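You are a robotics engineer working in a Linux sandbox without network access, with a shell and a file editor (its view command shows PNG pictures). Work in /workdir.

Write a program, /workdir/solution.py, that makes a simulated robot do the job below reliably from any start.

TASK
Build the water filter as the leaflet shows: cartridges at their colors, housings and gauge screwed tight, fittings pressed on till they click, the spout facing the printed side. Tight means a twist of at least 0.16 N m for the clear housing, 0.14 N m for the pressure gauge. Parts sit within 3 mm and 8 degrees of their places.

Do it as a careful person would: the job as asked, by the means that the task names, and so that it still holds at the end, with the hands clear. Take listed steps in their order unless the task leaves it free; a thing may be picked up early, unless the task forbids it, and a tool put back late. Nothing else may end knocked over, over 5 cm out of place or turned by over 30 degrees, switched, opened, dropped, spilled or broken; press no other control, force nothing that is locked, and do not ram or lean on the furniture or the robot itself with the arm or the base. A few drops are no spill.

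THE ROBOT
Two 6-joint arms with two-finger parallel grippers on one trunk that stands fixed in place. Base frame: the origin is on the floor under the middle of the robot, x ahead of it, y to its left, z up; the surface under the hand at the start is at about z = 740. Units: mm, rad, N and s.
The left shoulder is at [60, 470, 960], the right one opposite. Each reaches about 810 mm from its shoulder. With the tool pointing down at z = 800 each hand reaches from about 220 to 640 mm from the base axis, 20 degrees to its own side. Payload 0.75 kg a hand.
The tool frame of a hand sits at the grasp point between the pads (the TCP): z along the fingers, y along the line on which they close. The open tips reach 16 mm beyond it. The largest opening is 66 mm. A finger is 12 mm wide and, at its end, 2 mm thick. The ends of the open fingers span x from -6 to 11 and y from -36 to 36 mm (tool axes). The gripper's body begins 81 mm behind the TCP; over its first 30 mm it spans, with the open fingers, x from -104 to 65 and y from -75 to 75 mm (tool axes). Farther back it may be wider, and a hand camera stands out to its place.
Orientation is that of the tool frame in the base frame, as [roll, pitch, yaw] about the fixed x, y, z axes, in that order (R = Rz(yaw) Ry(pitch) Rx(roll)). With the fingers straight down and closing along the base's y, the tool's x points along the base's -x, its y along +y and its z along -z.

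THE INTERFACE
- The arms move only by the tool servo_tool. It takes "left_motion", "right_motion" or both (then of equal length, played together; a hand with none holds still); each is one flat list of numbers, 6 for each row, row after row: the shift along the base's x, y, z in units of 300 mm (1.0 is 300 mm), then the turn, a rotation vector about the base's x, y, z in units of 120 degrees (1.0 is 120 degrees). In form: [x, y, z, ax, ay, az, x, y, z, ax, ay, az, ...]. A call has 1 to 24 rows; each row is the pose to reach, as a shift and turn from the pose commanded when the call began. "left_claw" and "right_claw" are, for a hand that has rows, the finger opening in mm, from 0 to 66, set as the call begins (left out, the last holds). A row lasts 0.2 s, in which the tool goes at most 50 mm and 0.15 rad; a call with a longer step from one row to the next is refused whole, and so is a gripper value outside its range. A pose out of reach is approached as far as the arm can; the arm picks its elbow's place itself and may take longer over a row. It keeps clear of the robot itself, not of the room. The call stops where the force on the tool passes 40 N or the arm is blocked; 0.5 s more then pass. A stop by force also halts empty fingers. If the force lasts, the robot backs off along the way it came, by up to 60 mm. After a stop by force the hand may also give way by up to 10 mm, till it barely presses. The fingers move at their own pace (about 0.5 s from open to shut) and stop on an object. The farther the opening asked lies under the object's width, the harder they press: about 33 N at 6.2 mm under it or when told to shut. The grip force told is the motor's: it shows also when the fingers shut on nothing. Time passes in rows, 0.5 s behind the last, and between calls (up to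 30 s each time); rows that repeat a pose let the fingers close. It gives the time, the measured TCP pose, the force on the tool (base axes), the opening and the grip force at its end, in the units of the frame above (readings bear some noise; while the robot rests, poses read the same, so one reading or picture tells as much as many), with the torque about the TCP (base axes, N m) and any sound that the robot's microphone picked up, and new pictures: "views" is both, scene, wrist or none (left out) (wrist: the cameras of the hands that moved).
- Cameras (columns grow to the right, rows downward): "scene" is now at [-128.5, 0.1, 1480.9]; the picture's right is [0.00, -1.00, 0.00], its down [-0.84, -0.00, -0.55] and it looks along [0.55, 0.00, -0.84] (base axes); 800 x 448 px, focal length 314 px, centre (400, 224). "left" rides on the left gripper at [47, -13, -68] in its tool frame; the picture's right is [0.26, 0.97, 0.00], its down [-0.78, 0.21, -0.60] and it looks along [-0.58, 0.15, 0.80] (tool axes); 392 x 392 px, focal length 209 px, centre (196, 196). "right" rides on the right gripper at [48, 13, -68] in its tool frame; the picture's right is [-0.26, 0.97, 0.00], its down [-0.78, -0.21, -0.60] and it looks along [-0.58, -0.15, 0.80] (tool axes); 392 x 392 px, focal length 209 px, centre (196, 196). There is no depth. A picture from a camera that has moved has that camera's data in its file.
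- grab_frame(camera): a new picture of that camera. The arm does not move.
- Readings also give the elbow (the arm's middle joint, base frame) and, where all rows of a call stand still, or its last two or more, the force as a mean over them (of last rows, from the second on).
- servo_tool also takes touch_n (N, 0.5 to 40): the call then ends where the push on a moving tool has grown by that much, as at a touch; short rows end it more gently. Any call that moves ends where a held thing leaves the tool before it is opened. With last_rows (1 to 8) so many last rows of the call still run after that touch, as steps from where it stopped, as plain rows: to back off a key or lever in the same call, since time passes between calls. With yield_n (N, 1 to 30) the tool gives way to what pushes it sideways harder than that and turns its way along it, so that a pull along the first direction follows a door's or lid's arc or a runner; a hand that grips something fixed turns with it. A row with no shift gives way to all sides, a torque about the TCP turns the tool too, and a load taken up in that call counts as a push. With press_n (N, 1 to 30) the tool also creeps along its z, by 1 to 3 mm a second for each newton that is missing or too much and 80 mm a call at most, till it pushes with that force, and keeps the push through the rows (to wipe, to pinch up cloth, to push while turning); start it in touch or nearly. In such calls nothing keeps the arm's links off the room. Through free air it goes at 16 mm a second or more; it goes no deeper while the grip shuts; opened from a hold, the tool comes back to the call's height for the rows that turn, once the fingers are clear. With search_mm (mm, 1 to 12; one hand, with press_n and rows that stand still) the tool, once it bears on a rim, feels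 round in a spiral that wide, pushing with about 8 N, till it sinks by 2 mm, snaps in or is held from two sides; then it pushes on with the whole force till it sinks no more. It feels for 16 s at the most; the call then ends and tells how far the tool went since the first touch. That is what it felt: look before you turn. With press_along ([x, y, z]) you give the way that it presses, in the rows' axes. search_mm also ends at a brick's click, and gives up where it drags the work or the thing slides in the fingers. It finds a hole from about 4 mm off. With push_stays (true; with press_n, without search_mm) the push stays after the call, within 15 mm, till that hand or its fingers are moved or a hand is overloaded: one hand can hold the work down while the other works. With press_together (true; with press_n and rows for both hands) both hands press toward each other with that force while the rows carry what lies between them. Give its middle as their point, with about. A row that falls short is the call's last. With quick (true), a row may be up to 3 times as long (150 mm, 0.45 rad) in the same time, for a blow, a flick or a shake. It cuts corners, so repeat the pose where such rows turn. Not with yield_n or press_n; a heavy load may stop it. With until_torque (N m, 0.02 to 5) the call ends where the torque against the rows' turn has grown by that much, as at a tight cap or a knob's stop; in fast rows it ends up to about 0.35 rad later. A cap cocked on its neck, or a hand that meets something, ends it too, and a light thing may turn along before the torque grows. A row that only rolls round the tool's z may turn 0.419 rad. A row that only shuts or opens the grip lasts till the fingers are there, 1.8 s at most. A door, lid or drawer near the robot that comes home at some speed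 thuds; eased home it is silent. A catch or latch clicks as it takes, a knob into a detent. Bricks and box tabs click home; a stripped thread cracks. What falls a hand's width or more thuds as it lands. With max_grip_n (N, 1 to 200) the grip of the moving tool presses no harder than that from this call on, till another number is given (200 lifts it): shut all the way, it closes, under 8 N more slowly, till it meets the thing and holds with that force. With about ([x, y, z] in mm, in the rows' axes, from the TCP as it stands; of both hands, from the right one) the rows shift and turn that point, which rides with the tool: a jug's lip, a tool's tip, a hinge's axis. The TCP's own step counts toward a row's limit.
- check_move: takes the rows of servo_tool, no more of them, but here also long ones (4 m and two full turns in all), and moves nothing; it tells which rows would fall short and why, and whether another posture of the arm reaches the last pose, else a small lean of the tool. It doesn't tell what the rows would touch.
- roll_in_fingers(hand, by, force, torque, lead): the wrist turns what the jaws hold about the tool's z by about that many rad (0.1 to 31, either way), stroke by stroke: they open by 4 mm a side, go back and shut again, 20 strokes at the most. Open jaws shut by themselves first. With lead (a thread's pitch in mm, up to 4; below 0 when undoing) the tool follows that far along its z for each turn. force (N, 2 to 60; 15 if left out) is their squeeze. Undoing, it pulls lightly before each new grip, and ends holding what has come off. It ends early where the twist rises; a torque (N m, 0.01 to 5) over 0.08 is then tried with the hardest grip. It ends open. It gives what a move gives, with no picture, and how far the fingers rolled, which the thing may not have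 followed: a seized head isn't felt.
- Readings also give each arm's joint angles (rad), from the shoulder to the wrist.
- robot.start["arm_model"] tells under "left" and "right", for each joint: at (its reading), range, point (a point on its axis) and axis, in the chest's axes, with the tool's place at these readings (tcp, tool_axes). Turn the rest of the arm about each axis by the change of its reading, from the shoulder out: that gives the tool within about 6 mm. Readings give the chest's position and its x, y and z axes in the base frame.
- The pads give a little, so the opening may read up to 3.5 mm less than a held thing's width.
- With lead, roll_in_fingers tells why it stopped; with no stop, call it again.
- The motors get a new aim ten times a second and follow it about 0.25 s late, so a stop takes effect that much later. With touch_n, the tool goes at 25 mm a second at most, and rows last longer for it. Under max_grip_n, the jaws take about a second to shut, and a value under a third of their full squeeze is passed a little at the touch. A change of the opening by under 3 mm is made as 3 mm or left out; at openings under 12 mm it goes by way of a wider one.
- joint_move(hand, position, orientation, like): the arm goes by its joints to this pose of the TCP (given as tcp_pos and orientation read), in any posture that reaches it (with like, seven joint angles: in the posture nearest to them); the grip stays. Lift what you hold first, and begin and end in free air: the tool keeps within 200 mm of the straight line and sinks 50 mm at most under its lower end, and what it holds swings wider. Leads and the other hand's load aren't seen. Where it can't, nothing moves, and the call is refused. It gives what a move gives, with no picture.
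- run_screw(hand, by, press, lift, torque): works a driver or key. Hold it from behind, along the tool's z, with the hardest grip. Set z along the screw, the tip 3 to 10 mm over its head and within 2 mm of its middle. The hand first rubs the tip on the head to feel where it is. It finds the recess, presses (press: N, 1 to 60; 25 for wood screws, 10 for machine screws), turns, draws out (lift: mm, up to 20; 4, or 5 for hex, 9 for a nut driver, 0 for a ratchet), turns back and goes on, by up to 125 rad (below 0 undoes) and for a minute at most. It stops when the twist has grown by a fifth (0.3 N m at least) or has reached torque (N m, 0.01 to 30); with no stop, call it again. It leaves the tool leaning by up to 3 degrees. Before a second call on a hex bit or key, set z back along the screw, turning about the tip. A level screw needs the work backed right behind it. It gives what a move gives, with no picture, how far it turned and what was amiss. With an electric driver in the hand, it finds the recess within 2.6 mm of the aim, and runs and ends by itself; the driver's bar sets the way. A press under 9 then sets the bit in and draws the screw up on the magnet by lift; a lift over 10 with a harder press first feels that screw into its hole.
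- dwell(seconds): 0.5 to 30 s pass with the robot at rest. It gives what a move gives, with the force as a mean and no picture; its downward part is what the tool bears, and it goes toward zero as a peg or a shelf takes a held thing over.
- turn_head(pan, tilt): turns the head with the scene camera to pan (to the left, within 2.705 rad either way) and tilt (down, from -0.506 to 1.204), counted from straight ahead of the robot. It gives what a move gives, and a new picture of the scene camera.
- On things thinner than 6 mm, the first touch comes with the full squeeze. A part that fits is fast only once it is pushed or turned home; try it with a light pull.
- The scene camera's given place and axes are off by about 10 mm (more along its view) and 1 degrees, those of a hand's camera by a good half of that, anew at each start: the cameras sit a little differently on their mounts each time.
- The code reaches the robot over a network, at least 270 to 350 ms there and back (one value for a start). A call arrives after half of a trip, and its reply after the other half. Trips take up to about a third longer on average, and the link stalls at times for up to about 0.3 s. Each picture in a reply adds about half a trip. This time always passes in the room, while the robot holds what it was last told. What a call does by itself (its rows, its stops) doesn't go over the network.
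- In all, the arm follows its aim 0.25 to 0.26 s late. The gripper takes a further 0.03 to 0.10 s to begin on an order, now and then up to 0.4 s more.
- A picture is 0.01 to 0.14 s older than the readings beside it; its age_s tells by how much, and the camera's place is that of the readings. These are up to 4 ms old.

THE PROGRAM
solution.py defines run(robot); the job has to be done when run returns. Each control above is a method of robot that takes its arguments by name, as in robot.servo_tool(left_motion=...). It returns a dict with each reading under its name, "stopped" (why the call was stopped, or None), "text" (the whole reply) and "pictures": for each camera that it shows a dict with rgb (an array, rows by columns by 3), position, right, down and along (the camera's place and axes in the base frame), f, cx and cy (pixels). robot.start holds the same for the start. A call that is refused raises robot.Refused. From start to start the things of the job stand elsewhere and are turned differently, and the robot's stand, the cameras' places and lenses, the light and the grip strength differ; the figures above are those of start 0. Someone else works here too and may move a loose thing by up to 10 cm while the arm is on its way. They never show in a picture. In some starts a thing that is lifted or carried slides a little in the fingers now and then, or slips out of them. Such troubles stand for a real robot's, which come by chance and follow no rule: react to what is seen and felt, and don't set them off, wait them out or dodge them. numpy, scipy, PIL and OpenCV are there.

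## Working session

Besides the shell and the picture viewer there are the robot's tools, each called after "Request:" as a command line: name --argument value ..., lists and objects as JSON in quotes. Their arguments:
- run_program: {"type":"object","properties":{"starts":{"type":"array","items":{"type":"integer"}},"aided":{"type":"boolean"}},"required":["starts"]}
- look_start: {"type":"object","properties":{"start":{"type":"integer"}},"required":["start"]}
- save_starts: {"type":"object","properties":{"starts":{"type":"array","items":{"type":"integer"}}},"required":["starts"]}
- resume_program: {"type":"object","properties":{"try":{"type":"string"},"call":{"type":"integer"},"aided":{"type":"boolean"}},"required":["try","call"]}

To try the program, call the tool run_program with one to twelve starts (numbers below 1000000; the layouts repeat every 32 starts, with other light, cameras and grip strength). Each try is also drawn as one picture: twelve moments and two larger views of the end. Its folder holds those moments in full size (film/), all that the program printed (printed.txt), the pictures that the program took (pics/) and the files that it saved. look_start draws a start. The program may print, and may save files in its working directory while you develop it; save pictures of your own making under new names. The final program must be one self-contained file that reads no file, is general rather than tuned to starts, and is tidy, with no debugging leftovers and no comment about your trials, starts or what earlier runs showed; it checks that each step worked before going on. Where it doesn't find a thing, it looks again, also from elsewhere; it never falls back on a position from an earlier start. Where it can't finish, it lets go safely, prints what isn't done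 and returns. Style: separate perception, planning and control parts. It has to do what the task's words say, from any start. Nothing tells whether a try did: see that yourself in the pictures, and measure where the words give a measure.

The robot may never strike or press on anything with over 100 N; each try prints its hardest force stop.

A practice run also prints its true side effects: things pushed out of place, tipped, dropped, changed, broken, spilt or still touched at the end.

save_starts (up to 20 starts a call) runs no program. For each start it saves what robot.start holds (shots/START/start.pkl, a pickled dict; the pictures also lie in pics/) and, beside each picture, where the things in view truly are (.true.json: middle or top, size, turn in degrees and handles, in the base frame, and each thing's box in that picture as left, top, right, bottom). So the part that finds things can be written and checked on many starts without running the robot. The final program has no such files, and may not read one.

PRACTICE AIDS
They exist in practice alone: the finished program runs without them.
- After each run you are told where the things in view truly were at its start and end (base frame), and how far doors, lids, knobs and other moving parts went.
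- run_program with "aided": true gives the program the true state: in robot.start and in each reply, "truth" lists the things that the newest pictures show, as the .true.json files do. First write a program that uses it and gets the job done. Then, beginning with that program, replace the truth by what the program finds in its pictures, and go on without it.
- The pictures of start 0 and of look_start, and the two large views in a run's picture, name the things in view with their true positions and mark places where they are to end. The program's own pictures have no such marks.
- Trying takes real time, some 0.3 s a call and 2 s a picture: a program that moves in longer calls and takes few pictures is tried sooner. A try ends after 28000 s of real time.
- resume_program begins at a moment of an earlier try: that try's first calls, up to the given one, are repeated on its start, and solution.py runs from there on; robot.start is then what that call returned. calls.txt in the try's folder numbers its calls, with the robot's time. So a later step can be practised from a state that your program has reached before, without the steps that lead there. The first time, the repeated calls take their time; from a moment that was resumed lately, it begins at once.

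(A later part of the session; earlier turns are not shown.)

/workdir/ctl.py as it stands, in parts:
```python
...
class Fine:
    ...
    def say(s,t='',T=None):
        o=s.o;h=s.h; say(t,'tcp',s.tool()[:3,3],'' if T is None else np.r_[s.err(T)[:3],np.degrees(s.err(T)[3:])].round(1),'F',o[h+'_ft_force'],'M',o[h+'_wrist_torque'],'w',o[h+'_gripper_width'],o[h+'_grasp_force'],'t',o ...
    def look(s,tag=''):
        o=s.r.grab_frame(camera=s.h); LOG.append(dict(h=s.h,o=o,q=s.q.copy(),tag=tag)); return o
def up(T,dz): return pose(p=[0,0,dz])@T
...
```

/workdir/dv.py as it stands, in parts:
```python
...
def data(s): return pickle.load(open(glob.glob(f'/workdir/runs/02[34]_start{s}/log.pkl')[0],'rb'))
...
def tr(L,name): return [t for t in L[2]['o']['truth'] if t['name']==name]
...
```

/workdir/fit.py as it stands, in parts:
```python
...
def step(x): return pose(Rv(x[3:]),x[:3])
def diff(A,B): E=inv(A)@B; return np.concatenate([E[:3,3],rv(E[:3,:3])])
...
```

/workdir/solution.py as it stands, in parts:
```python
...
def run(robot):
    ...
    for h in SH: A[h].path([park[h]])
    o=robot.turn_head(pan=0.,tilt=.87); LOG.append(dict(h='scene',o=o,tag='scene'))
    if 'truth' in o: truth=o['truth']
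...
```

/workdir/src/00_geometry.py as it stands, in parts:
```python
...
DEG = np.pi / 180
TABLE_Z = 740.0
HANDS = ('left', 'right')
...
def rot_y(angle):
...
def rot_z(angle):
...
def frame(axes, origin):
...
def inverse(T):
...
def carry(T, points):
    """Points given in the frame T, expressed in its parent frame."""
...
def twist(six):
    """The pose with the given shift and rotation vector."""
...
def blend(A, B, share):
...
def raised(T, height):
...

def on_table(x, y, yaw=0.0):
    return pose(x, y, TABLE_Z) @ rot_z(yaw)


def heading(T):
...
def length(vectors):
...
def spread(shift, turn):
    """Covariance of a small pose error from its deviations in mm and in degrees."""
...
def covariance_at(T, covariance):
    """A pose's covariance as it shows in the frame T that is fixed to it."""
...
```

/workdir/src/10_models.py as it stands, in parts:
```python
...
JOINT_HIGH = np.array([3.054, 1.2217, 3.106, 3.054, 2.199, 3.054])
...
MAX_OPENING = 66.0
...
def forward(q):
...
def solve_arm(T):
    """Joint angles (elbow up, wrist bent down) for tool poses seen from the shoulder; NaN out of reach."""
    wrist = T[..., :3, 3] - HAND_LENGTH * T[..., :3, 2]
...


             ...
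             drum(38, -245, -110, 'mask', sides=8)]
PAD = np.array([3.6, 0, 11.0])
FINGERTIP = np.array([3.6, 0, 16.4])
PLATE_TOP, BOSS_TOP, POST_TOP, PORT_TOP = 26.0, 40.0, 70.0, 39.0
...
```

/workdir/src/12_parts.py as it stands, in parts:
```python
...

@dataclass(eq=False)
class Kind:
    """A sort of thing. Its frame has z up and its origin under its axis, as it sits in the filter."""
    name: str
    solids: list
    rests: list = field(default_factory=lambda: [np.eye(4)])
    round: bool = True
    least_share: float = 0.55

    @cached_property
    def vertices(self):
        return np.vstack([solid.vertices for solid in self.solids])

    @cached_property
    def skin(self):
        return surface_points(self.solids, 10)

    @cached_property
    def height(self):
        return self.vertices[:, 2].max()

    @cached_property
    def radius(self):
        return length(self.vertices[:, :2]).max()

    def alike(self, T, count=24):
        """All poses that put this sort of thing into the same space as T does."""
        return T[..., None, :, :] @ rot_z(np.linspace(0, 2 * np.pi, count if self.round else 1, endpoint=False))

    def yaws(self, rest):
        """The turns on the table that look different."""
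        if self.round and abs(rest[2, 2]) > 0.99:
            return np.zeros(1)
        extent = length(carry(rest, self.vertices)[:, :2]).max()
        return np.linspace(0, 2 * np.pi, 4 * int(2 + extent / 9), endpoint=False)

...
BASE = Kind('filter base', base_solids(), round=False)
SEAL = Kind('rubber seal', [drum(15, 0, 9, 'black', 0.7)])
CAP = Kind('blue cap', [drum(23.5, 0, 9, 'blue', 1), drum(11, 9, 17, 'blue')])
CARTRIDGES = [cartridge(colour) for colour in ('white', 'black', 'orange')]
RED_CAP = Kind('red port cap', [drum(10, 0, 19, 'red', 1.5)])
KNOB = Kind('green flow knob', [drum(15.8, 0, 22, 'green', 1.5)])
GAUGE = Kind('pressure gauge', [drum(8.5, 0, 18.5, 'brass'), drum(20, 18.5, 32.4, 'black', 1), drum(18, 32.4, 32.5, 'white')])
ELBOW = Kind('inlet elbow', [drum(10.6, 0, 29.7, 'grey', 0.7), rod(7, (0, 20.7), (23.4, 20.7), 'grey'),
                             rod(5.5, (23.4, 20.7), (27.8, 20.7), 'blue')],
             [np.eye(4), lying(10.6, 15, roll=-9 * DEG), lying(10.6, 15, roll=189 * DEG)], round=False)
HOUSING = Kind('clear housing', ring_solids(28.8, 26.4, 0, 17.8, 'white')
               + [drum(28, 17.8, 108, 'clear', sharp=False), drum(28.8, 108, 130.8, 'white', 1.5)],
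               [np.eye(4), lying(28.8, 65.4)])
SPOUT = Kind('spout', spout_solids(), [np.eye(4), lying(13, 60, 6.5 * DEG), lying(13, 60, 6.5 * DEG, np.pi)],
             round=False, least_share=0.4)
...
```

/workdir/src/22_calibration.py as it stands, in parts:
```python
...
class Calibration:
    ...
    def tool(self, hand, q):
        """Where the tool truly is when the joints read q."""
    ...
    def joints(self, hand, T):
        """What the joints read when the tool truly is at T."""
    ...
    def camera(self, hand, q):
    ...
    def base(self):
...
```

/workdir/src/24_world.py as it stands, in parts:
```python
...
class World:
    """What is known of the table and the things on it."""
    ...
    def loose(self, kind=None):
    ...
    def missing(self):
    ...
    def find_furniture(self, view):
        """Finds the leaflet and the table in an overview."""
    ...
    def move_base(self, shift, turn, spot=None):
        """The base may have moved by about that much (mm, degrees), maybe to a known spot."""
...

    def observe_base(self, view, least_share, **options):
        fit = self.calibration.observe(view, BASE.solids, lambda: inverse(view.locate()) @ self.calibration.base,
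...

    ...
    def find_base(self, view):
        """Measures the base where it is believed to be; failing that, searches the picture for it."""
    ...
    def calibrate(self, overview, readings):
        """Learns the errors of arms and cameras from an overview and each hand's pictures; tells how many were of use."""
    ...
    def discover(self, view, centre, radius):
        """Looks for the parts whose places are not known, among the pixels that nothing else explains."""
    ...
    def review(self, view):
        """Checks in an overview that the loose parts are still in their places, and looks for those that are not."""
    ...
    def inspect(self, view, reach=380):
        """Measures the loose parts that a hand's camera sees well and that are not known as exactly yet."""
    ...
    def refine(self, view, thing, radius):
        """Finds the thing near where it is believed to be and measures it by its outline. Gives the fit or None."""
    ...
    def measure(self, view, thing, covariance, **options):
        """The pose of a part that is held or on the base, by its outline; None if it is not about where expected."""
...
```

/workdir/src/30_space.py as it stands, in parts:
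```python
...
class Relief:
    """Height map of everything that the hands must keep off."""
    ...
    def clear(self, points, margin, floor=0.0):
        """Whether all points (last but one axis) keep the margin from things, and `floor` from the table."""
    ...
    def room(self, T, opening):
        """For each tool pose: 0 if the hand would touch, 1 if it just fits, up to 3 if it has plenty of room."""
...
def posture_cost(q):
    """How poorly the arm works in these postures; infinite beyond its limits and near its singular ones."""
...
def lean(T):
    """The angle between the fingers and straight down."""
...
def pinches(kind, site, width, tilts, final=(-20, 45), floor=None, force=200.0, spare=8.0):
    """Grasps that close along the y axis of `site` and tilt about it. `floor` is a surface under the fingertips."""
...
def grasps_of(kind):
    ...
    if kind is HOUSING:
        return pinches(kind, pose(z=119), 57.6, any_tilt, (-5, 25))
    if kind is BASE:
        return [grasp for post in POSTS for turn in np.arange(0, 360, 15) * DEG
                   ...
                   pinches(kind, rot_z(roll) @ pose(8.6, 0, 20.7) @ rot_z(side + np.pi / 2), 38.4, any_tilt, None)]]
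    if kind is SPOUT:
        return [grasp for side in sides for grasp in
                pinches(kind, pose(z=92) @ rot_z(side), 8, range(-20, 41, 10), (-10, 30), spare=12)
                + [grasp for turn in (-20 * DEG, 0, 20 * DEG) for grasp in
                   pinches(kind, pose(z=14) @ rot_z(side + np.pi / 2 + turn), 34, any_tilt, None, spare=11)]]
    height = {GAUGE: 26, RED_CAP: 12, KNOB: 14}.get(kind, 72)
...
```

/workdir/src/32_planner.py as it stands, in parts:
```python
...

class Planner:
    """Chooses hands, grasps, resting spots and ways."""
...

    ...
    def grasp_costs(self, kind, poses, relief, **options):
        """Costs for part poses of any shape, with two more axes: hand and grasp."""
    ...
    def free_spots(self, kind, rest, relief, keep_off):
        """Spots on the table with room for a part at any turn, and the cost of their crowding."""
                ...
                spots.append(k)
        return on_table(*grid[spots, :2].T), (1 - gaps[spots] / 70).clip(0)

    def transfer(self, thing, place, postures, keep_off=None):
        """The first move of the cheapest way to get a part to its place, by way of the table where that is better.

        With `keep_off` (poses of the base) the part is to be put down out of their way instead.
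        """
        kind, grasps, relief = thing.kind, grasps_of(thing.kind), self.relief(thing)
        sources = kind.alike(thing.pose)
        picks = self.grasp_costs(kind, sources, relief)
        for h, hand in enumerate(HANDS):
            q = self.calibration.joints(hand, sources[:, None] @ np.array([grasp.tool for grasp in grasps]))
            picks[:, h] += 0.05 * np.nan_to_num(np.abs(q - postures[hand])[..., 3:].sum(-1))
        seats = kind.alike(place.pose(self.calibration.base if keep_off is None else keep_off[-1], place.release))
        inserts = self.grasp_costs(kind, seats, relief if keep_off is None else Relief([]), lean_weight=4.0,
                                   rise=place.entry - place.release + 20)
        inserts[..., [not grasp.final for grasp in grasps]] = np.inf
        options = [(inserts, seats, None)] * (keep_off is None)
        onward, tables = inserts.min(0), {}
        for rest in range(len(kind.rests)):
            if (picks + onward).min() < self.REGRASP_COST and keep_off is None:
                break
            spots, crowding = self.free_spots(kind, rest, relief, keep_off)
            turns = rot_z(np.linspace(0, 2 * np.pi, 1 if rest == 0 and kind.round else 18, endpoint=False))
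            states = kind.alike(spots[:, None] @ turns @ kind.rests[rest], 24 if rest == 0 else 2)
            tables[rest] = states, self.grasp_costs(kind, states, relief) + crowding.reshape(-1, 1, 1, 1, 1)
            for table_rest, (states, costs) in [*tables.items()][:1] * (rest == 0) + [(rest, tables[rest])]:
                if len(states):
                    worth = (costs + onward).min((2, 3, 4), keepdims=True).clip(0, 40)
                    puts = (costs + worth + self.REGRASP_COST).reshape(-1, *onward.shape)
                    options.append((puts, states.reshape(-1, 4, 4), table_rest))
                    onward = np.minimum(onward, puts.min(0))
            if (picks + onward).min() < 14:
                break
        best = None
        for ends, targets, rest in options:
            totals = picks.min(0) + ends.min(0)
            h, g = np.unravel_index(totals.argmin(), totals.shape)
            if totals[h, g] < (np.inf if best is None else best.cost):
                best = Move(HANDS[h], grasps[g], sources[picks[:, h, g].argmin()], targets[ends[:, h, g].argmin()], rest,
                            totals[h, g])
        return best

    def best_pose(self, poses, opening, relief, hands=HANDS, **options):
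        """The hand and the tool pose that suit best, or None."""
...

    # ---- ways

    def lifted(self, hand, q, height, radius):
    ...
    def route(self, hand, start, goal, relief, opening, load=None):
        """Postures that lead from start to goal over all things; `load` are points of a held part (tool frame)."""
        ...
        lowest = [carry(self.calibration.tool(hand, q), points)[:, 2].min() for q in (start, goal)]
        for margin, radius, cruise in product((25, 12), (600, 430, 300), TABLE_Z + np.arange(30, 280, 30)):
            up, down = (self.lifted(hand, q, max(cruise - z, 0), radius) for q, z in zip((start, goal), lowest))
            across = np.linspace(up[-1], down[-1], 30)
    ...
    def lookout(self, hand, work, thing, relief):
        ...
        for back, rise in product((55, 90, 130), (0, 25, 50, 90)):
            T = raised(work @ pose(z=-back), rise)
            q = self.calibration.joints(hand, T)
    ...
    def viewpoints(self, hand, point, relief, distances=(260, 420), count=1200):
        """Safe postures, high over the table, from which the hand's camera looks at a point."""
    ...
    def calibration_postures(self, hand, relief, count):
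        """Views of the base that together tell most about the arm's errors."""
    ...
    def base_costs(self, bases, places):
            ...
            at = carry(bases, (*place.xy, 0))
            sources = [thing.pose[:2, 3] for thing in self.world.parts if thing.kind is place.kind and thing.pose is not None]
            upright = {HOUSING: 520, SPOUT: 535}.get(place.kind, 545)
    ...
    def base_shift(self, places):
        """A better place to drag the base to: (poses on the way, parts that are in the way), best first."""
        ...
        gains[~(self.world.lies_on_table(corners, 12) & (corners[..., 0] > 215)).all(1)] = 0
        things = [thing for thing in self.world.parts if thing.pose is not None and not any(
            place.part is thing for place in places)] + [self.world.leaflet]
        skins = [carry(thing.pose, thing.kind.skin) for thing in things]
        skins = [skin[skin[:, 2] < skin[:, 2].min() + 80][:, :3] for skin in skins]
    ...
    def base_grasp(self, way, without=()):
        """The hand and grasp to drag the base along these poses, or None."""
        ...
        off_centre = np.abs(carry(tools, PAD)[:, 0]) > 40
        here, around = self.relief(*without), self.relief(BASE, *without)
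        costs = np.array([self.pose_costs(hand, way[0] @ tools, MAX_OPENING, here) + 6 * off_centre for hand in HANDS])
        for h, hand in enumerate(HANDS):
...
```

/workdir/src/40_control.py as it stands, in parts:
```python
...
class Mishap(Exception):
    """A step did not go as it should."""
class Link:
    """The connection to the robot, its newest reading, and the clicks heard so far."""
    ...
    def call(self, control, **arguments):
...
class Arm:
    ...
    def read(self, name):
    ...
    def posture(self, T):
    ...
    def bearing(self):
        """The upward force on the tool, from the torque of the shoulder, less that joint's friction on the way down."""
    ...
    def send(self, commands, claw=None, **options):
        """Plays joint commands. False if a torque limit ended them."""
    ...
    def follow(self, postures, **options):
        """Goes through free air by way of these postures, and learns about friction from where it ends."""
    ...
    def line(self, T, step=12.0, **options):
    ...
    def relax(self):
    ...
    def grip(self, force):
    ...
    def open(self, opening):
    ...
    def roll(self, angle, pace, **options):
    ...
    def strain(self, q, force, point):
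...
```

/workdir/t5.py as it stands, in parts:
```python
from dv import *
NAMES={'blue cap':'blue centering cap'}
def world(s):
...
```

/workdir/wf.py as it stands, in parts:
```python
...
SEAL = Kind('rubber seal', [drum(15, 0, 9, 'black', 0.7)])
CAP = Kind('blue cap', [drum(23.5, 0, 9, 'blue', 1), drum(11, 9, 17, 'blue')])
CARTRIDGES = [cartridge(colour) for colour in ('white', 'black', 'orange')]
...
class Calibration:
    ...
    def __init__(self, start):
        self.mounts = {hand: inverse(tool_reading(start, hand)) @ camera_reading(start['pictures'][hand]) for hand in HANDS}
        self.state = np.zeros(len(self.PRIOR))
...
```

```bash
cd /workdir && python3 - <<'E'
def sub(f,a,b,n=1):
    s=open(f).read(); assert s.count(a)>=1,(f,a); open(f,'w').write(s.replace(a,b,n))
def between(f,a,b,new):
    s=open(f).read(); i=s.index(a); j=s.index(b,i) if b else len(s); open(f,'w').write(s[:i]+new+s[j:])
between('src/12_parts.py','@dataclass(eq=False)\nclass Place',None,'''@dataclass(eq=False)
class Place:
    """Where a part belongs on the base, and how it is fixed there.

    The heights are those of its lower end: where it meets the base, where it is let go, where it lodges by itself.
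    """
    kind: Kind
    xy: tuple
    entry: float
    release: float
    lodge: float
    fixing: str = ''
    yaw: float = 0.0
    part: Thing = None
    done: bool = False

    def mount(self, z):
        return pose(*self.xy, z) @ rot_z(self.yaw)

    def __str__(self):
        return self.kind.name + (f' of stage {POSTS.index(self.xy) + 1}' if self.xy in POSTS else '')


def leaflet_steps():
    """The places in the order of the leaflet."""
    return ([Place(ELBOW, PORTS[0], PORT_TOP, 27, 27, 'press', np.pi),
             Place(RED_CAP, PORTS[2], PORT_TOP, 27, 27, 'press'),
             Place(KNOB, PORTS[3], PORT_TOP, 27, 27, 'press'),
             Place(GAUGE, PORTS[1], PORT_TOP, 32, 31, 'screw')]
            + [Place(SEAL, post, POST_TOP, 44, BOSS_TOP) for post in POSTS]
            + [Place(kind, post, POST_TOP, 51, 49) for post, kind in zip(POSTS, CARTRIDGES)]
            + [Place(CAP, post, 139, 135, 133.5) for post in POSTS]
            + [Place(HOUSING, post, 143, 37, 35.5, 'screw') for post in POSTS]
            + [Place(SPOUT, PORTS[4], PORT_TOP, 27, 27, 'press', -np.pi / 2)])
''')
sub('src/00_geometry.py','def on_table(','''def backed(T, distance):
    return T @ pose(z=-distance)


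def on_table(''')
sub('src/30_space.py',"""        return pinches(kind, pose(z=119), 57.6, any_tilt, (-5, 25))
""","""        return (pinches(kind, pose(z=119), 57.6, any_tilt, (-5, 25))
                + [grasp for z in (92, 62, 32, 9) for grasp in pinches(kind, pose(z=z), 56.5, any_tilt, None)])
""")
sub('src/30_space.py',"""                + [grasp for turn in (-20 * DEG, 0, 20 * DEG) for grasp in
                   pinches(kind, pose(z=14) @ rot_z(side + np.pi / 2 + turn), 34, any_tilt, None, spare=11)]]""",
"""                + [grasp for turn in (-15 * DEG, 0, 15 * DEG) for grasp in
                   pinches(kind, pose(z=15) @ rot_z(side + np.pi / 2 + turn), 34, hub_tilts, None, spare=11)]]""")
sub('src/30_space.py',"""    if kind is SPOUT:
""","""    if kind is SPOUT:
        hub_tilts = [sign * tilt for sign in (-1, 1) for tilt in (40, 45, 50, 55, 60, 80, 100, 120)]
""")
between('src/32_planner.py','@dataclass\nclass Move','class Planner','''@dataclass
class Move:
    """One pick and place. `turn` picks one of the part's poses that are alike; `rest` is None if it goes on the base."""
    hand: str
    grasp: Grasp
    turn: np.ndarray
    target: np.ndarray
    rest: int
    cost: float


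''')
sub('src/32_planner.py','''        return on_table(*grid[spots, :2].T), (1 - gaps[spots] / 70).clip(0)
''','''        return on_table(*grid[spots, :2].T), (1 - gaps[spots] / 70).clip(0)

    def resting_costs(self, kind, rest, relief, keep_off):
        """Poses to put a part down in (spot, turn, alike) and the costs of holding it there."""
        spots, crowding = self.free_spots(kind, rest, relief, keep_off)
        turns = rot_z(np.linspace(0, 2 * np.pi, 1 if rest == 0 and kind.round else 18, endpoint=False))
        states = kind.alike(spots[:, None] @ turns @ kind.rests[rest], 24 if rest == 0 else 2)
        return states, self.grasp_costs(kind, states, relief) + crowding.reshape(-1, 1, 1, 1, 1)
''')
between('src/32_planner.py','    def transfer(','    def best_pose','''    def transfer(self, thing, place, postures, keep_off=None):
        """The first move of the cheapest way to get a part to its place, by way of the table where that is better.

        With `keep_off` (poses of the base) the part is to be put down out of their way instead.
        """
        kind, grasps, relief = thing.kind, grasps_of(thing.kind), self.relief(thing)
        turns = kind.alike(np.eye(4))
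        picks = self.grasp_costs(kind, thing.pose @ turns, relief)
        if np.isinf(picks).all():
            return None
        for h, hand in enumerate(HANDS):
            q = self.calibration.joints(hand, thing.pose @ turns[:, None] @ np.array([grasp.tool for grasp in grasps]))
            picks[:, h] += 0.05 * np.nan_to_num(np.abs(q - postures[hand])[..., 3:].sum(-1))
        clearing = keep_off is not None
        seats = kind.alike((keep_off[-1] if clearing else self.world.base.pose) @ place.mount(place.release))
        inserts = self.grasp_costs(kind, seats, Relief([]) if clearing else relief, lean_weight=4.0,
                                   rise=place.entry - place.release + 20)
        inserts[..., [not grasp.final for grasp in grasps]] = np.inf
        options, onward, tables = [] if clearing else [(inserts, seats, None)], inserts.min(0), []
        for rest in range(len(kind.rests)):
            if options and min((picks.min(0) + ends.min(0)).min() for ends, _, _ in options) < (9 if rest else self.REGRASP_COST):
                break
            tables.append(self.resting_costs(kind, rest, relief, keep_off))
            for table_rest, (states, costs) in [*enumerate(tables)] * 2:
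                if len(states):
                    worth = (costs + onward).min((2, 3, 4), keepdims=True).clip(0, 30 if clearing else np.inf)
                    puts = (costs + worth + self.REGRASP_COST).reshape(-1, *onward.shape)
                    options.append((puts, states.reshape(-1, 4, 4), table_rest))
                    onward = np.minimum(onward, puts.min(0))
        best = None
        for ends, targets, rest in options:
            totals = picks.min(0) + ends.min(0)
            h, g = np.unravel_index(totals.argmin(), totals.shape)
            if totals[h, g] < (np.inf if best is None else best.cost):
                best = Move(HANDS[h], grasps[g], turns[picks[:, h, g].argmin()], targets[ends[:, h, g].argmin()], rest,
                            totals[h, g])
        return best

''')
sub('src/32_planner.py','''    # ---- ways
''','''    def screwing(self, head, opening, relief):
        """The hand, and the range of its last joint, to turn a part whose head is at this point (tool straight down)."""
        best = (0, None)
        for hand in HANDS:
            q = np.tile(self.calibration.joints(hand, pose(*head) @ rot_y(np.pi)), (31, 1))
            q[:, 5] = np.linspace(-150, 150, 31) * DEG
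            if np.isfinite(posture_cost(q[15])):
                free = relief.room(self.calibration.tool(hand, q), opening) > 0
                edges = np.flatnonzero(np.diff(np.r_[0, free, 0])).reshape(-1, 2)
                for first, end in edges[np.diff(edges)[:, 0] > 6]:
                    best = max(best, (end - first + 10 / (1 + posture_cost(q[15])), (hand, q[first, 5], q[end - 1, 5])),
                               key=lambda item: item[0])
        return best[1]

    # ---- ways
''')
sub('src/32_planner.py','''        for margin, radius, cruise in product((25, 12), (600, 430, 300), TABLE_Z + np.arange(30, 280, 30)):
''','''        far = length(forward(start)[:2, 3] - forward(goal)[:2, 3]) > 150
        heights = np.roll(np.arange(30, 280, 30), -3 * far)
        for margin, radius, cruise in product((25, 12), (600, 430, 300), TABLE_Z + heights):
''')
sub('src/32_planner.py','T = raised(work @ pose(z=-back), rise)','T = raised(backed(work, back), rise)')
sub('src/32_planner.py','''        here, around = self.relief(*without), self.relief(BASE, *without)
''','''        here, around = self.relief(*without), self.relief(self.world.base, *without)
''')
sub('src/32_planner.py','''        things = [thing for thing in self.world.parts if thing.pose is not None and not any(
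            place.part is thing for place in places)] + [self.world.leaflet]
''','''        things = self.world.loose() + [self.world.leaflet]
''')
sub('src/32_planner.py','''[thing.pose[:2, 3] for thing in self.world.parts if thing.kind is place.kind and thing.pose is not None]''','''[thing.pose[:2, 3] for thing in self.world.loose(place.kind)]''')
E
cat > src/50_job.py <<'E'


# ============================================================================================= job

PARKED = {hand: solve_arm(rot_z(side * 50 * DEG) @ pose(280, 0, 130) @ rot_y(np.pi)) for hand, side in zip(HANDS, (1, -1))}
HEAD_TILT = 0.87
HOVER = 40.0
SCREW_TORQUE = 0.32


@dataclass
class Load:
    """A part in a hand, with its pose in the tool frame."""
    arm: Arm
    thing: Thing
    grasp: Grasp
    held: np.ndarray

    @property
    def pose(self):
        return self.arm.tool @ self.held

    @property
    def mouth(self):
        return self.held[:3, 3]

    def tool_for(self, part_pose):
        return part_pose @ inverse(self.held)

    def is_held(self):
        return -0.25 * self.grasp.width - 2 < self.arm.width - self.grasp.width < 4 and self.arm.width > 2.5


class Job:
    """Surveys the table, brings the base within reach and works through the leaflet, checking each step."""

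    def __init__(self, robot):
        self.link = Link(robot)
        self.world = World(robot.start)
        self.planner = Planner(self.world)
        self.arms = {hand: Arm(self.link, hand, self.world.calibration) for hand in HANDS}
        self.places = leaflet_steps()

    def run(self):
        try:
            self.persist(self.survey, 3)
            self.persist(self.position_base, 8)
            for place in self.places:
                self.persist(lambda: self.advance(place), 14)
        except Mishap as mishap:
            print('Giving up:', mishap)
        self.recover()
        left = [str(place) for place in self.places if not place.done]
        print('Not done: ' + ', '.join(left) if left else 'The filter is built.')

    def persist(self, step, tries):
        """Repeats a step until it tells that its aim is reached."""
        for _ in range(tries):
            try:
                if step():
                    return
            except Mishap as mishap:
                print('Trying again:', mishap)
                self.recover()
        raise Mishap('too many tries')

    def recover(self):
        """Lets go, draws both hands back and parks them."""
        for arm in self.arms.values():
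            try:
                if not self.is_parked(arm):
                    arm.relax()
                    arm.open(min(arm.width + 12, MAX_OPENING))
                    arm.line(backed(arm.tool, 30))
            except Mishap as mishap:
                print('Could not draw back:', mishap)
            try:
                self.park(arm)
            except Mishap as mishap:
                print('Could not park:', mishap)

    # ---- getting about and looking

    def travel(self, arm, goal, opening=None, load=None):
        """Moves over everything to a posture, empty (setting the opening) or with a load."""
        if load is None:
            way = self.planner.route(arm.hand, arm.q, goal, self.planner.relief(), opening)
        else:
            way = self.planner.route(arm.hand, arm.q, goal, self.planner.relief(load.thing), arm.width,
                                     carry(load.held, load.thing.kind.skin))
        if way is None:
            raise Mishap('there is no free way')
        arm.follow(way, claw=opening)

    @staticmethod
    def is_parked(arm):
        return np.abs(arm.q - PARKED[arm.hand]).max() < 0.1

    def park(self, arm):
        if not self.is_parked(arm):
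            self.travel(arm, PARKED[arm.hand], MAX_OPENING)

    def use(self, hand):
        """The arm of this hand, once the other is out of its way."""
        self.park(self.arms[HANDS[hand == HANDS[0]]])
        return self.arms[hand]

    def look(self, camera):
        return self.world.view(self.link.call('grab_frame', camera=camera), camera)

    def look_at_base(self, arm):
        view = self.look(arm.hand)
        if not self.world.find_base(view):
            raise Mishap('the base is not where it was')
        return view

    def overview(self):
        for arm in self.arms.values():
            self.park(arm)
        view = self.look('scene')
        self.world.find_base(view)
        self.world.review(view)

    def survey(self):
        """Finds furniture, base and parts, and calibrates both arms by looking at the base."""
        world = self.world
        for arm in self.arms.values():
            self.park(arm)
        overview = self.link.call('turn_head', pan=0.0, tilt=HEAD_TILT)
        world.find_furniture(world.view(overview, 'scene'))
        if not world.find_base(world.view(overview, 'scene')):
            raise Mishap('the base is not in sight')
        world.review(world.view(overview, 'scene'))
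        readings = {hand: [] for hand in HANDS}
        for hand in HANDS:
            for q in self.planner.calibration_postures(hand, self.planner.relief(), 6):
                self.travel(self.use(hand), q, MAX_OPENING)
                readings[hand].append(self.link.call('grab_frame', camera=hand))
        if min(world.calibrate(overview, readings).values()) < 4:
            raise Mishap('too few good views of the base')
        for thing in world.loose():
            thing.pose = None
        world.find_furniture(world.view(overview, 'scene'))
        world.review(world.view(overview, 'scene'))
        for hand in HANDS:
            for reading in readings[hand]:
                world.inspect(world.view(reading, hand))
        return True

    def sweep(self, wanted):
        """Looks over the table with the hands' cameras until a wanted part has turned up."""
        for hand, side in zip(HANDS, (1, -1)):
            for x, y in ((640, 380), (640, 110), (340, 110), (340, 380)):
                point = np.array([x, side * y, TABLE_Z])
                postures = self.planner.viewpoints(hand, point, self.planner.relief())
                if wanted() or not len(postures):
                    continue
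                steepest = self.world.calibration.camera(hand, postures)[:, 2, 2].argmin()
                self.travel(self.use(hand), postures[steepest], MAX_OPENING)
                view = self.look(hand)
                self.world.inspect(view)
                self.world.discover(view, point[:2], 260)

    # ---- picking and putting

    def plan(self, things, place, keep_off=None):
        """The part that is easiest to move, and its move."""
        postures = {hand: arm.q for hand, arm in self.arms.items()}
        moves = [(thing, self.planner.transfer(thing, place, postures, keep_off)) for thing in things]
        return min([item for item in moves if item[1] is not None], key=lambda item: item[1].cost, default=(None, None))

    def scout(self, thing, move):
        """Looks at a part from nearby."""
        world = self.world
        lookout = self.planner.lookout(move.hand, thing.pose @ move.turn @ move.grasp.tool, thing, self.planner.relief())
        if lookout is None:
            return
        self.travel(self.use(move.hand), lookout, MAX_OPENING)
        view = self.look(move.hand)
        if not (world.refine(view, thing, thing.doubt) or world.refine(view, thing, 60)):
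            if thing.doubt >= UNCONFIRMED:
                world.refuted.append((thing.kind, thing.spot[:2, 3]))
            thing.pose = None
            raise Mishap(f'the {thing.kind.name} is not where it was')
        world.inspect(view)

    def close_on(self, arm, T, grasp):
        """Goes in from hovering and grips."""
        arm.settle(raised(backed(T, HOVER), 4), PAD, 1.0, 4)
        arm.line(raised(T, 4), 6)
        if arm.glide(T, PAD) > 2.5:
            raise Mishap('the fingers met something')
        arm.settle(T, PAD, 0.9, 3)
        arm.grip(grasp.force)

    def pick(self, thing, move):
        arm, grasp, before = self.use(move.hand), move.grasp, thing.pose
        self.travel(arm, arm.posture(raised(backed(before @ move.turn @ grasp.tool, HOVER), 4)), grasp.opening)
        if not self.world.refine(self.look(arm.hand), thing, 5) or (np.abs(between(before, thing.pose)) > np.repeat((12, 0.25), 3)).any():
            thing.doubt = UNCONFIRMED
            raise Mishap(f'the {thing.kind.name} is not where it was')
        T = thing.pose @ move.turn @ grasp.tool
        self.close_on(arm, T, grasp)
        off = between(arm.tool @ pose(*PAD), T @ pose(*PAD)) * (1, 0, 1, 0, 1, not thing.kind.round)
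        load = Load(arm, thing, grasp, pose(*PAD) @ twist(off) @ pose(*-PAD) @ inverse(grasp.tool))
        if not load.is_held():
            thing.doubt = UNCONFIRMED
            raise Mishap(f'the fingers missed the {thing.kind.name}')
        return load

    def check_load(self, load, view):
        """Measures how the part sits in the fingers now."""
        load.thing.pose = load.pose
        for looseness, tries in ((1, 1), (3, 8)):
            covariance = spread((1.5, 0.3, 2), (0.7, 3, 2)) * looseness ** 2
            fit = self.world.measure(view, load.thing, covariance_at(pose(*-PAD) @ load.held, covariance),
                                     tries=tries, reaches=(14, 8, 5, 3, 2.5))
            if fit is not None:
                load.thing.pose, load.held = fit.pose, inverse(load.arm.tool) @ fit.pose
                return

    def put_down(self, load, target, rest):
        arm, thing = load.arm, load.thing
        self.travel(arm, arm.posture(raised(load.tool_for(target), 20)), load=load)
        self.check_load(load, self.look(arm.hand))
        T = load.tool_for(target)
        arm.line(raised(T, 6), 5)
        arm.settle(raised(T, 6), PAD, 1.2, 4)
        arm.glide(raised(T, -2), PAD, 2.5, 3)
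        spot = load.pose @ inverse(thing.kind.rests[rest])
        thing.pose, thing.rest, thing.doubt = on_table(*spot[:2, 3], heading(spot)) @ thing.kind.rests[rest], rest, 5.0
        self.let_go(arm, load.grasp.opening)

    @staticmethod
    def let_go(arm, opening):
        arm.relax()
        arm.open(opening)
        arm.line(backed(arm.tool, HOVER), 8)

    def shift(self, things, place, keep_off=None):
        """Moves one of the parts one step toward its place."""
        thing, move = self.plan(things, place, keep_off)
        if move is not None:
            self.scout(thing, move)
            thing, move = self.plan([thing], place, keep_off)
        if move is None:
            raise Mishap(f'no hand can take the {place.kind.name}')
        origin, rest = thing.pose @ move.turn, thing.rest
        load = self.pick(thing, move)
        try:
            if move.rest is None:
                self.insert(load, place, inverse(self.world.base.pose @ place.mount(place.release)) @ move.target)
            else:
                self.put_down(load, move.target, move.rest)
        except Mishap:
            if load.is_held():
                self.put_down(load, origin, rest)
            elif thing.mount is None:
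                thing.pose = None
            raise

    # ---- the base

    def position_base(self):
        """Drags the base to where the hands can work on it; tells whether it stands well."""
        self.overview()
        if self.world.missing() and not any(thing.doubt < 0 for thing in self.world.parts):
            self.sweep(lambda: not self.world.missing())
        for way, blockers in self.planner.base_shift(self.places):
            found = self.planner.base_grasp(way, blockers)
            if found is None:
                continue
            while blockers:
                thing, _ = self.plan(blockers, self.place_of(blockers[0]), way) if len({t.kind for t in blockers}) == 1 else (blockers[0], None)
                self.shift([thing], self.place_of(thing), way)
                blockers.remove(thing)
            self.drag(way, *found)
            return False
        return True

    def place_of(self, thing):
        return next(place for place in self.places if place.kind is thing.kind and place.part is None)

    def drag(self, way, hand, grasp):
        world, arm = self.world, self.use(hand)
        self.travel(arm, arm.posture(raised(backed(world.base.pose @ grasp.tool, HOVER), 4)), MAX_OPENING)
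        self.look_at_base(arm)
        if length(between(way[0], world.base.pose)[:2]) > 10:
            raise Mishap('the base is not where it was')
        self.close_on(arm, world.base.pose @ grasp.tool, grasp)
        held = inverse(arm.tool) @ world.base.pose
        if abs(arm.width - grasp.width) > 5:
            raise Mishap('the fingers missed the base')
        try:
            arm.haul([blend(A, B, share) @ inverse(held) for A, B in zip(way, way[1:]) for share in (0.5, 1)])
        finally:
            world.move_base(8, 5, arm.tool @ held)
        self.let_go(arm, MAX_OPENING)

    # ---- building

    def advance(self, place):
        """Does the next thing that the place needs; tells whether it is done."""
        if place.part is None:
            self.overview()
            self.sweep(lambda: self.world.loose(place.kind))
            if not self.world.loose(place.kind):
                self.world.refuted.clear()
                raise Mishap(f'no {place.kind.name} is in sight')
            self.shift(self.world.loose(place.kind), place)
        elif place.fixing == 'press':
            self.press_with_fingertips(place)
        elif place.fixing == 'screw':
            self.screw(place)
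        return place.done

    def opening_of(self, place, view=None):
        """The pose of a part that just meets its place; a cartridge that it goes over is measured first."""
        T = self.world.base.pose @ place.mount(place.entry)
        if place.kind in (CAP, HOUSING):
            under = next(other.part for other in self.places if other.xy == place.xy and other.kind in CARTRIDGES)
            if view is not None and place.kind is CAP:
                self.check_mounted(under, view, spread((0.3, 0.3, 0.3), (1, 1, 0.01)))
            T[:2, 3] = carry(under.pose, (0, 0, under.kind.height))[:2]
        return T

    def check_mounted(self, thing, view, covariance):
        fit = self.world.measure(view, thing, covariance, tries=4)
        if fit is not None:
            thing.pose, thing.mount = fit.pose, inverse(self.world.base.pose) @ fit.pose
        return fit is not None

    def insert(self, load, place, turn):
        """Brings the part onto its port or post and lets go of it."""
        arm, thing, world = load.arm, load.thing, self.world
        self.travel(arm, arm.posture(raised(load.tool_for(self.opening_of(place) @ turn), 15)), load=load)
        for offset in ((0, 0), (0, 0), (1.5, 0), (-1.5, 0), (0, 1.5), (0, -1.5)):
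            thing.pose = load.pose
            view = self.look_at_base(arm)
            self.check_load(load, view)
            T = pose(*offset) @ load.tool_for(self.opening_of(place, view) @ turn)
            if length(arm.error(T, load.mouth)[:2]) > 12:
                self.travel(arm, arm.posture(raised(T, 15)), load=load)
                continue
            arm.line(raised(T, 12), 5)
            arm.settle(raised(T, 12), load.mouth, 1.5, 3)
            if arm.enter(T, load.mouth, 4) < 1.5:
                T = load.tool_for(world.base.pose @ place.mount(place.release) @ turn)
                if place.kind is CAP or arm.glide(T, load.mouth, 5 if place.kind is HOUSING else 3) < 3.5:
                    break
            arm.line(raised(arm.tool, max(0, place.entry + TABLE_Z + 15 - load.pose[2, 3])), 6)
        else:
            raise Mishap(f'the {place} does not go on')
        if not load.is_held():
            raise Mishap(f'the {place.kind.name} slipped away')
        clicked = place.fixing == 'press' and self.press(arm, load.mouth, 24)
        place.part, thing.mount = thing, place.mount(PLATE_TOP if clicked else place.lodge)
        world.move_base(0, 0)
        self.let_go(arm, load.grasp.opening)
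        self.verify(arm, place)
        place.done = clicked or not place.fixing

    def verify(self, arm, place):
        """Makes sure by sight that the part sits on its place."""
        thing, expected = place.part, place.part.mount
        view = self.look_at_base(arm)
        seen = self.check_mounted(thing, view, spread((0.6, 0.6, 2), (3, 3, 0.01 if thing.kind.round else 5)))
        error = between(expected, thing.mount)
        if not seen or length(error[:3]) > 2.5 or length(error[3:]) > 6 * DEG:
            raise Mishap(f'the {place} does not sit well')

    def press(self, arm, point, most):
        """Pushes down ever harder until it clicks."""
        clicks, height = self.link.clicks, arm.tool[2, 3]
        for force in np.arange(6, most + 1, 3):
            arm.send([arm.strain(arm.q, (0, 0, -force), point)] * 2)
            if self.link.clicks > clicks or arm.tool[2, 3] < height - 7:
                break
        return self.link.clicks > clicks

    def press_with_fingertips(self, place):
        thing = place.part
        top = pose(*carry(thing.pose, (0, 0, thing.kind.height)))
        poses = top @ rot_z(np.arange(0, 360, 15)[:, None] * DEG) @ rot_y(np.pi - np.arange(0, 41, 10) * DEG) @ pose(*-FINGERTIP)
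        found = self.planner.best_pose(poses.reshape(-1, 4, 4), 0, self.planner.relief(thing), lean_weight=3.0)
        if found is None:
            raise Mishap(f'no hand reaches the {place}')
        arm, T = self.use(found[0]), found[1]
        self.travel(arm, arm.posture(raised(T, 25)), 0)
        relative = inverse(self.world.base.pose) @ T
        self.look_at_base(arm)
        arm.enter(self.world.base.pose @ relative, FINGERTIP, 6)
        if not self.press(arm, FINGERTIP, 39):
            raise Mishap(f'the {place} does not click')
        thing.mount[2, 3] = PLATE_TOP
        arm.relax()
        arm.rise(HOVER)
        self.verify(arm, place)
        place.done = True

    def screw(self, place):
        """Turns the part on, stroke by stroke, until it is tight."""
        world, thing = self.world, place.part
        grasp = next(grasp for grasp in grasps_of(thing.kind) if grasp.final and lean(grasp.tool) < 0.01)
        head = grasp.tool[2, 3] - (2 if thing.kind is GAUGE else 8)
        found = self.planner.screwing(carry(thing.pose, (0, 0, head - 3)), grasp.opening, self.planner.relief(thing))
        if found is None:
            raise Mishap(f'no hand can turn the {place}')
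        arm, first, last = self.use(found[0]), *found[1:]

        def stance(height, roll):
            q = arm.posture(pose(*carry(world.base.pose, (*place.xy, height + head))) @ rot_y(np.pi) @ rot_z(np.pi / 2)
                            if False else pose(*carry(world.base.pose, (*place.xy, height + head))) @ arm_down(arm, place))
            return np.r_[q[:5], roll]
        raise Mishap('todo')
E
```

```text
(no output)
```

```bash
cd /workdir && cat > ed.py <<'E'
def sub(f,a,b,n=1):
    f='/workdir/src/'+f; s=open(f).read(); assert s.count(a)>=1,(f,a); open(f,'w').write(s.replace(a,b,n))
def span(f,a,b,new):
    f='/workdir/src/'+f; s=open(f).read(); i=s.index(a); j=s.index(b,i) if b else len(s); open(f,'w').write(s[:i]+new+s[j:])
E
python3 - <<'E'
from ed import *
span('50_job.py','    def screw(self',None,'''    def screw(self, place):
        """Turns the part on, stroke by stroke, until it is tight."""
        world, thing = self.world, place.part
        height, opening = SCREW_GRIPS[thing.kind]
        found = self.planner.screwing(carry(world.base.pose, (*place.xy, height)), opening, self.planner.relief(thing))
        if found is None:
            raise Mishap(f'no hand can turn the {place}')
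        arm, first, last = self.use(found[0]), *found[1:]

        def stance(z, roll):
            return np.r_[arm.posture(pose(*carry(world.base.pose, (*place.xy, z))) @ rot_y(np.pi))[:5], roll]

        def bear_down(force):
            arm.send([arm.strain(stance(arm.tool[2, 3] - TABLE_Z, arm.q[5]), (0, 0, -force), TCP)])

        self.travel(arm, stance(height + HOVER, first), opening)
        self.look_at_base(arm)
        T = world.calibration.tool(arm.hand, stance(height, first))
        arm.settle(raised(T, HOVER), TCP, 1.0, 4)
        arm.line(T, 6)
        for _ in range(int(5.5 * 2 * np.pi / (last - first)) + 2):
            arm.settle(T, TCP)
            arm.grip(20)
            if abs(arm.width - 2 * thing.kind.radius) > 5:
                raise Mishap(f'the fingers missed the {place}')
            while arm.q[5] < last - 0.1:
                bear_down(3)
                if not arm.roll(min(60 * DEG, last - arm.q[5]), 0.15, until_torque=0.15):
                    bear_down(8)
                    if self.tighten(arm):
                        thing.mount[2, 3] = PLATE_TOP
                        arm.open(opening)
                        arm.line(raised(T @ rot_z(arm.q[5] - first), HOVER), 8)
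                        self.verify(arm, place)
                        place.done = True
                        return
            arm.relax()
            arm.open(opening)
            arm.roll(first - arm.command[5], 0.39)
        raise Mishap(f'the {place} does not get tight')

    @staticmethod
    def tighten(arm):
        """Raises the twist well over what counts as tight; False if the part just turns on."""
        start = arm.q[5]
        arm.grip(200)
        while arm.twisting() < SCREW_TORQUE and arm.q[5] < min(start + 20 * DEG, JOINT_HIGH[5] - 4 * DEG):
            arm.roll((SCREW_TORQUE - arm.twisting()) / STIFFNESS[5] + 0.4 * DEG, 0.02)
        return arm.twisting() > 0.75 * SCREW_TORQUE


def run(robot):
    Job(robot).run()
''')
sub('50_job.py','SCREW_TORQUE = 0.32\n','''SCREW_TORQUE = 0.32
SCREW_GRIPS = {GAUGE: (PLATE_TOP + 37, 52.0), HOUSING: (PLATE_TOP + 125, MAX_OPENING)}
''')
sub('10_models.py','PAD = np','TCP = np.zeros(3)\nPAD = np')
span('50_job.py','        self.overview()\n        if self.world.missing()','    def place_of','''        self.overview()
        for way, blockers in self.planner.base_shift(self.places):
            found = self.planner.base_grasp(way, blockers)
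            if found is not None:
                for thing in blockers:
                    self.shift([thing], self.place_of(thing), way)
                self.drag(way, *found)
                return False
        return True

''')
sub('50_job.py','''                world.inspect(world.view(reading, hand))
        return True''','''                world.inspect(world.view(reading, hand))
        self.sweep(lambda: not world.missing())
        return True''')
E
cat > dbg.txt <<'E'


# ---------------- DEBUG TAIL
import pickle as _pk, time as _tm, traceback as _tb, os as _os, builtins as _bi
np.set_printoptions(precision=1, suppress=True, linewidth=200)
_OUT = None
def say(*a): _bi.print(*a, file=_OUT, flush=True)
_NAMES = {'blue cap': 'blue centering cap'}
_S = dict(job=None, n=0, truth=[], pic=0, t0=0)
def _truth(kind, p):
    T = [t for t in _S['truth'] if t['name'] == _NAMES.get(kind.name, kind.name)]
    return min(T, key=lambda t: length(np.array(t['centre']) - p)) if T else None
def _terr(kind, T):
    c = carry(T, (0, 0, kind.height / 2)); t = _truth(kind, c)
    if t is None or length(np.array(t['centre']) - c) > 60: return 'notruth'
    return 'est-true %s tilt %s/%.0f' % (c - t['centre'], t.get('tilt'), np.arccos(np.clip(T[2, 2], -1, 1)) / DEG)
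def _wrap(cls, name, after=None, before=None):
    f = getattr(cls, name)
    def g(*a, **k):
        if before: before(*a, **k)
        r = f(*a, **k)
        if after: after(r, *a, **k)
        return r
    setattr(cls, name, staticmethod(g) if isinstance(cls.__dict__[name], staticmethod) else g)
def _state():
    w = _S['job'].world; c = w.calibration
    return dict(cal=(c.state.copy(), c.covariance.copy(), c.mounts), table=w.table.pose, leaflet=w.leaflet.pose, base=w.base.pose,
                parts=[(t.pose, t.rest, t.doubt, None if t.mount is None else t.mount.copy()) for t in w.parts], wood=dict(w.wood))
def _call(r, link, control, **k):
    _S['n'] += 1
    if r.get('truth'): _S['truth'] = r['truth']
    if r.get('heard'): say('      heard', r['heard'])
    if r.get('stopped'): say('      STOP', r['stopped'][:90])
    if 'out of reach' in r['text']: say('      REACH', [l for l in r['text'].split('\n') if 'out of reach' in l])
    if r.get('pictures') and _S['job']:
        _S['pic'] += 1; _pk.dump((r, _state()), open('p%03d.pkl' % _S['pic'], 'wb'))
_wrap(Link, 'call', _call)
def _at(): return '[%d p%d %.0fs]' % (_S['n'], _S['pic'], _tm.time() - _S['t0'])
def _fs(f): return 'FAIL' if f is None else 'share %.2f n%d' % (f.share, f.points)
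_wrap(World, 'refine', lambda r, w, v, t, rad: say('    refine p%d' % _S['pic'], t.kind.name, 'r%.0f' % rad, _fs(r), t.spot[:2, 3], 'rest', t.rest, _terr(t.kind, t.pose)))
_wrap(World, 'measure', lambda r, w, v, t, c, **k: say('    measure p%d' % _S['pic'], t.kind.name, _fs(r), '' if r is None else '%s %s' % (between(t.pose, r.pose) / np.repeat((1, DEG), 3), _terr(t.kind, r.pose))))
def _ob(w, *a, **k): _S['b'] = w.calibration.base
def _oa(r, w, v, *a, **k):
    t = _truth(BASE, w.base.pose[:3, 3]); b = w.base.pose
    if not _S.get('quiet'): say('    base p%d' % _S['pic'], _fs(_S.get('fit')) if r else 'FAIL ' + _fs(_S.get('fit')), 'moved', between(_S['b'], b)[[0, 1, 5]] / (1, 1, DEG), '' if t is None else 'est-true %s %.1f' % (b[:2, 3] - t['centre'][:2], wrapped(heading(b) - t['yaw'] * DEG) / DEG))
_wrap(World, 'observe_base', _oa, _ob)
_wrap(View, 'fit', lambda r, *a, **k: _S.update(fit=r))
_wrap(World, 'calibrate', lambda r, *a: (_S.update(quiet=0), say('  calibrated', r, _at())), lambda *a: _S.update(quiet=1))
def _db(w, *a): _S['miss'] = w.missing()
_wrap(World, 'discover', lambda r, w, *a: _S['miss'] and say('    discover p%d' % _S['pic'], [(t.kind.name, None if t.pose is None else t.spot[:2, 3].round().tolist()) for t in _S['miss']] if len(_S['miss']) < 9 else [t.kind.name for t in w.missing()]), _db)
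def _mv(j, t, m):
    T = t.pose @ m.turn @ m.grasp.tool
    say('  pick', t.kind.name, m.hand, 'cost %.1f' % m.cost, 'grasp', grasps_of(t.kind).index(m.grasp), 'w', m.grasp.width, 'lean %.0f>%.0f' % (lean(T) / DEG, lean(m.target @ m.grasp.tool) / DEG), 'to', m.target[:2, 3], 'rest', m.rest, _at())
_wrap(Job, 'pick', None, _mv)
_wrap(Job, 'close_on', lambda r, j, a, T, g: say('    gripped w %.1f err' % a.width, a.error(T, PAD) / np.repeat((1, DEG), 3), 'q', (a.q / DEG).round(), _at()))
def _snap(j, p):
    say('STEP', p, 'part' if p.part else '', _at())
    _pk.dump((_state(), [(None if q.part is None else j.world.parts.index(q.part), q.done) for q in j.places], {h: (a.command, a.bias, a.drag) for h, a in j.arms.items()}), open('s%d.pkl' % _S['n'], 'wb'))
_wrap(Job, 'advance', None, _snap)
_wrap(Job, 'drag', lambda r, j, way, h, g: say('    dragged', between(way[-1], j.world.base.pose) / np.repeat((1, DEG), 3), _at()), lambda j, way, h, g: say('  drag', h, way[0][:2, 3], way[-1][:2, 3], 'turn %.0f' % (wrapped(heading(way[-1]) - heading(way[0])) / DEG), 'lean %.0f' % (lean(g.tool) / DEG), _at()))
_wrap(Arm, 'enter', lambda r, a, T, p, d: say('    enter left %.1f' % r, a.error(T, p) / np.repeat((1, DEG), 3), 'F %.1f' % a.bearing(), 'q', (a.q / DEG).round(), _at()))
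_wrap(Arm, 'glide', lambda r, a, T, p, *x: say('    glide left %.1f' % r, a.error(T, p) / np.repeat((1, DEG), 3), 'F %.1f' % a.bearing(), _at()))
_wrap(Job, 'press', lambda r, j, a, p, m: say('    press', r, 'dz %.1f F %.1f' % (a.tool[2, 3] - _S['z'], a.bearing()), _at()), lambda j, a, p, m: _S.update(z=a.tool[2, 3]))
_wrap(Job, 'tighten', lambda r, a: say('    tighten', r, 'tw %.2f' % a.twisting(), 'M', a.read('wrist_torque')[2], 'turn %.1f' % ((a.q[5] - _S['z']) / DEG), 'total %.2f' % (_S.pop('roll', 0) / 2 / np.pi), _at()), lambda a: _S.update(z=a.q[5]))
_wrap(Arm, 'roll', lambda r, a, ang, *x, **k: k and _S.update(roll=_S.get('roll', 0) + a.q[5] - _S['q6']), lambda a, *x, **k: _S.update(q6=a.q[5]))
def print(*a): say('!!', *a, _at()); _bi.print(*a)
def run(robot):
    global _OUT
    _OUT = open('t.txt', 'w'); _S['t0'] = _tm.time()
    try:
        job = _S['job'] = Job(robot)
        SETUP(job)
        job.run()
    except Exception:
        say(_tb.format_exc()); raise
def SETUP(job): pass
E
cat > build.py <<'E'
import glob,sys
src=''.join(open(f).read() for f in sorted(glob.glob('/workdir/src/*.py')))
open('/workdir/wf.py','w').write(src)
if 'final' in sys.argv: open('/workdir/solution.py','w').write(src)
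if 'dbg' in sys.argv: open('/workdir/solution.py','w').write(src+open('/workdir/dbg.txt').read()+''.join(open(f).read() for f in sys.argv[2:]))
E
python3 build.py dbg && python3 -m pyflakes wf.py 2>&1 | head; python3 -c "import solution"
cat > fake.py <<'E'
# offline smoke test of the survey on recorded pictures is done by t11
E
cat > t11.py <<'E'
from dv import *
for s in map(int,sys.argv[1:]):
    L=data(s); W=World(pickle.load(open(f'shots/{s}/start.pkl','rb'))); o=L[2]['o']; t=time.time()
    W.find_furniture(W.view(o,'scene')); ok=W.find_base(W.view(o,'scene')); t1=time.time()-t; b=tr(L,'filter base')[0]
    e0=(W.base.pose[:2,3]-b['centre'][:2],round(wrapped(heading(W.base.pose)-b['yaw']*DEG)/DEG,1))
    W.review(W.view(o,'scene')); t2=time.time()-t; P=Planner(W); n=[len(P.calibration_postures(h,P.relief(),6)) for h in HANDS]; t3=time.time()-t
    u=W.calibrate(o,{h:[l['o'] for l in L if l['tag']=='base' and l['h']==h] for h in HANDS})
    print(s,ok,e0,n,u,W.base.pose[:2,3]-b['centre'][:2],[x.kind.name for x in W.missing()],'%.0f %.0f %.0f %.0f'%(t1,t2,t3,time.time()-t),flush=True)
E
(python3 t11.py 0 1 2 3 4 5 6 > v/o1.txt 2>&1 & sleep 1; python3 t11.py 7 8 9 10 11 12 13 > v/o2.txt 2>&1; wait); cat v/o1.txt v/o2.txt
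```

```text
python3.13: No module named pyflakes
0 True (array([-11.4 ,   4.88]), np.float64(0.4)) [6, 6] {'left': 6, 'right': 6} [ 4.59 -0.16] [] 3 14 15 19
1 True (array([ 4.46, 14.66]), np.float64(0.7)) [6, 6] {'left': 6, 'right': 6} [-4.58  1.61] [] 4 15 17 20
2 True (array([4.53, 2.92]), np.float64(-1.0)) [6, 6] {'left': 6, 'right': 6} [ 1.93 -6.84] [] 4 15 16 19
3 True (array([-8.54, 18.12]), np.float64(0.9)) [6, 6] {'left': 6, 'right': 6} [-2.44  1.32] ['rubber seal'] 4 13 14 17
4 True (array([-13.81,  19.94]), np.float64(0.2)) [6, 6] {'left': 6, 'right': 6} [-0.82  3.07] [] 3 13 14 17
5 True (array([-13.64,  -9.67]), np.float64(0.2)) [6, 6] {'left': 6, 'right': 6} [-3.63 -2.05] [] 3 12 13 16
6 True (array([-0.88, -9.26]), np.float64(-0.5)) [6, 6] {'left': 6, 'right': 6} [1.06 1.44] [] 3 12 14 17
7 True (array([-7.26,  0.1 ]), np.float64(-0.3)) [6, 6] {'left': 6, 'right': 6} [ 2.28 -2.99] ['rubber seal'] 4 13 14 18
8 True (array([  5.3 , -26.36]), np.float64(-0.7)) [6, 6] {'left': 6, 'right': 6} [-2.7 -7.6] ['green flow knob'] 3 13 14 18
9 True (array([-6.02, 15.44]), np.float64(-0.1)) [6, 6] {'left': 6, 'right': 6} [-3.21  3.54] ['spout'] 3 16 18 21
10 True (array([-5.87, -2.48]), np.float64(0.0)) [6, 6] {'left': 6, 'right': 6} [-0.28  2.33] [] 3 13 15 18
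11 True (array([  5.03, -10.19]), np.float64(-0.6)) [6, 6] {'left': 6, 'right': 6} [ 3.5  -2.62] [] 3 12 14 17
12 True (array([18.34,  4.96]), np.float64(0.2)) [6, 6] {'left': 6, 'right': 6} [5.46 3.16] [] 3 14 15 19
13 True (array([4.41, 2.59]), np.float64(-0.2)) [6, 6] {'left': 6, 'right': 6} [1.56 0.85] [] 3 14 15 18
```

```bash
cd /workdir && python3 - <<'E'
s=open('dbg.txt').read()
s=s.replace("(c - t['centre'], t.get","(c - t['centre'] - _S.get('off', 0), t.get")
s=s.replace("    if not _S.get('quiet'): say('    base","    if r and t and length(v.camera[:3, 3] - b[:3, 3]) < 500: _S['off'] = np.r_[b[:2, 3] - t['centre'][:2], 0]\n    if not _S.get('quiet'): say('    base")
open('dbg.txt','w').write(s)
E
python3 build.py dbg
```

```text
(no output)
```

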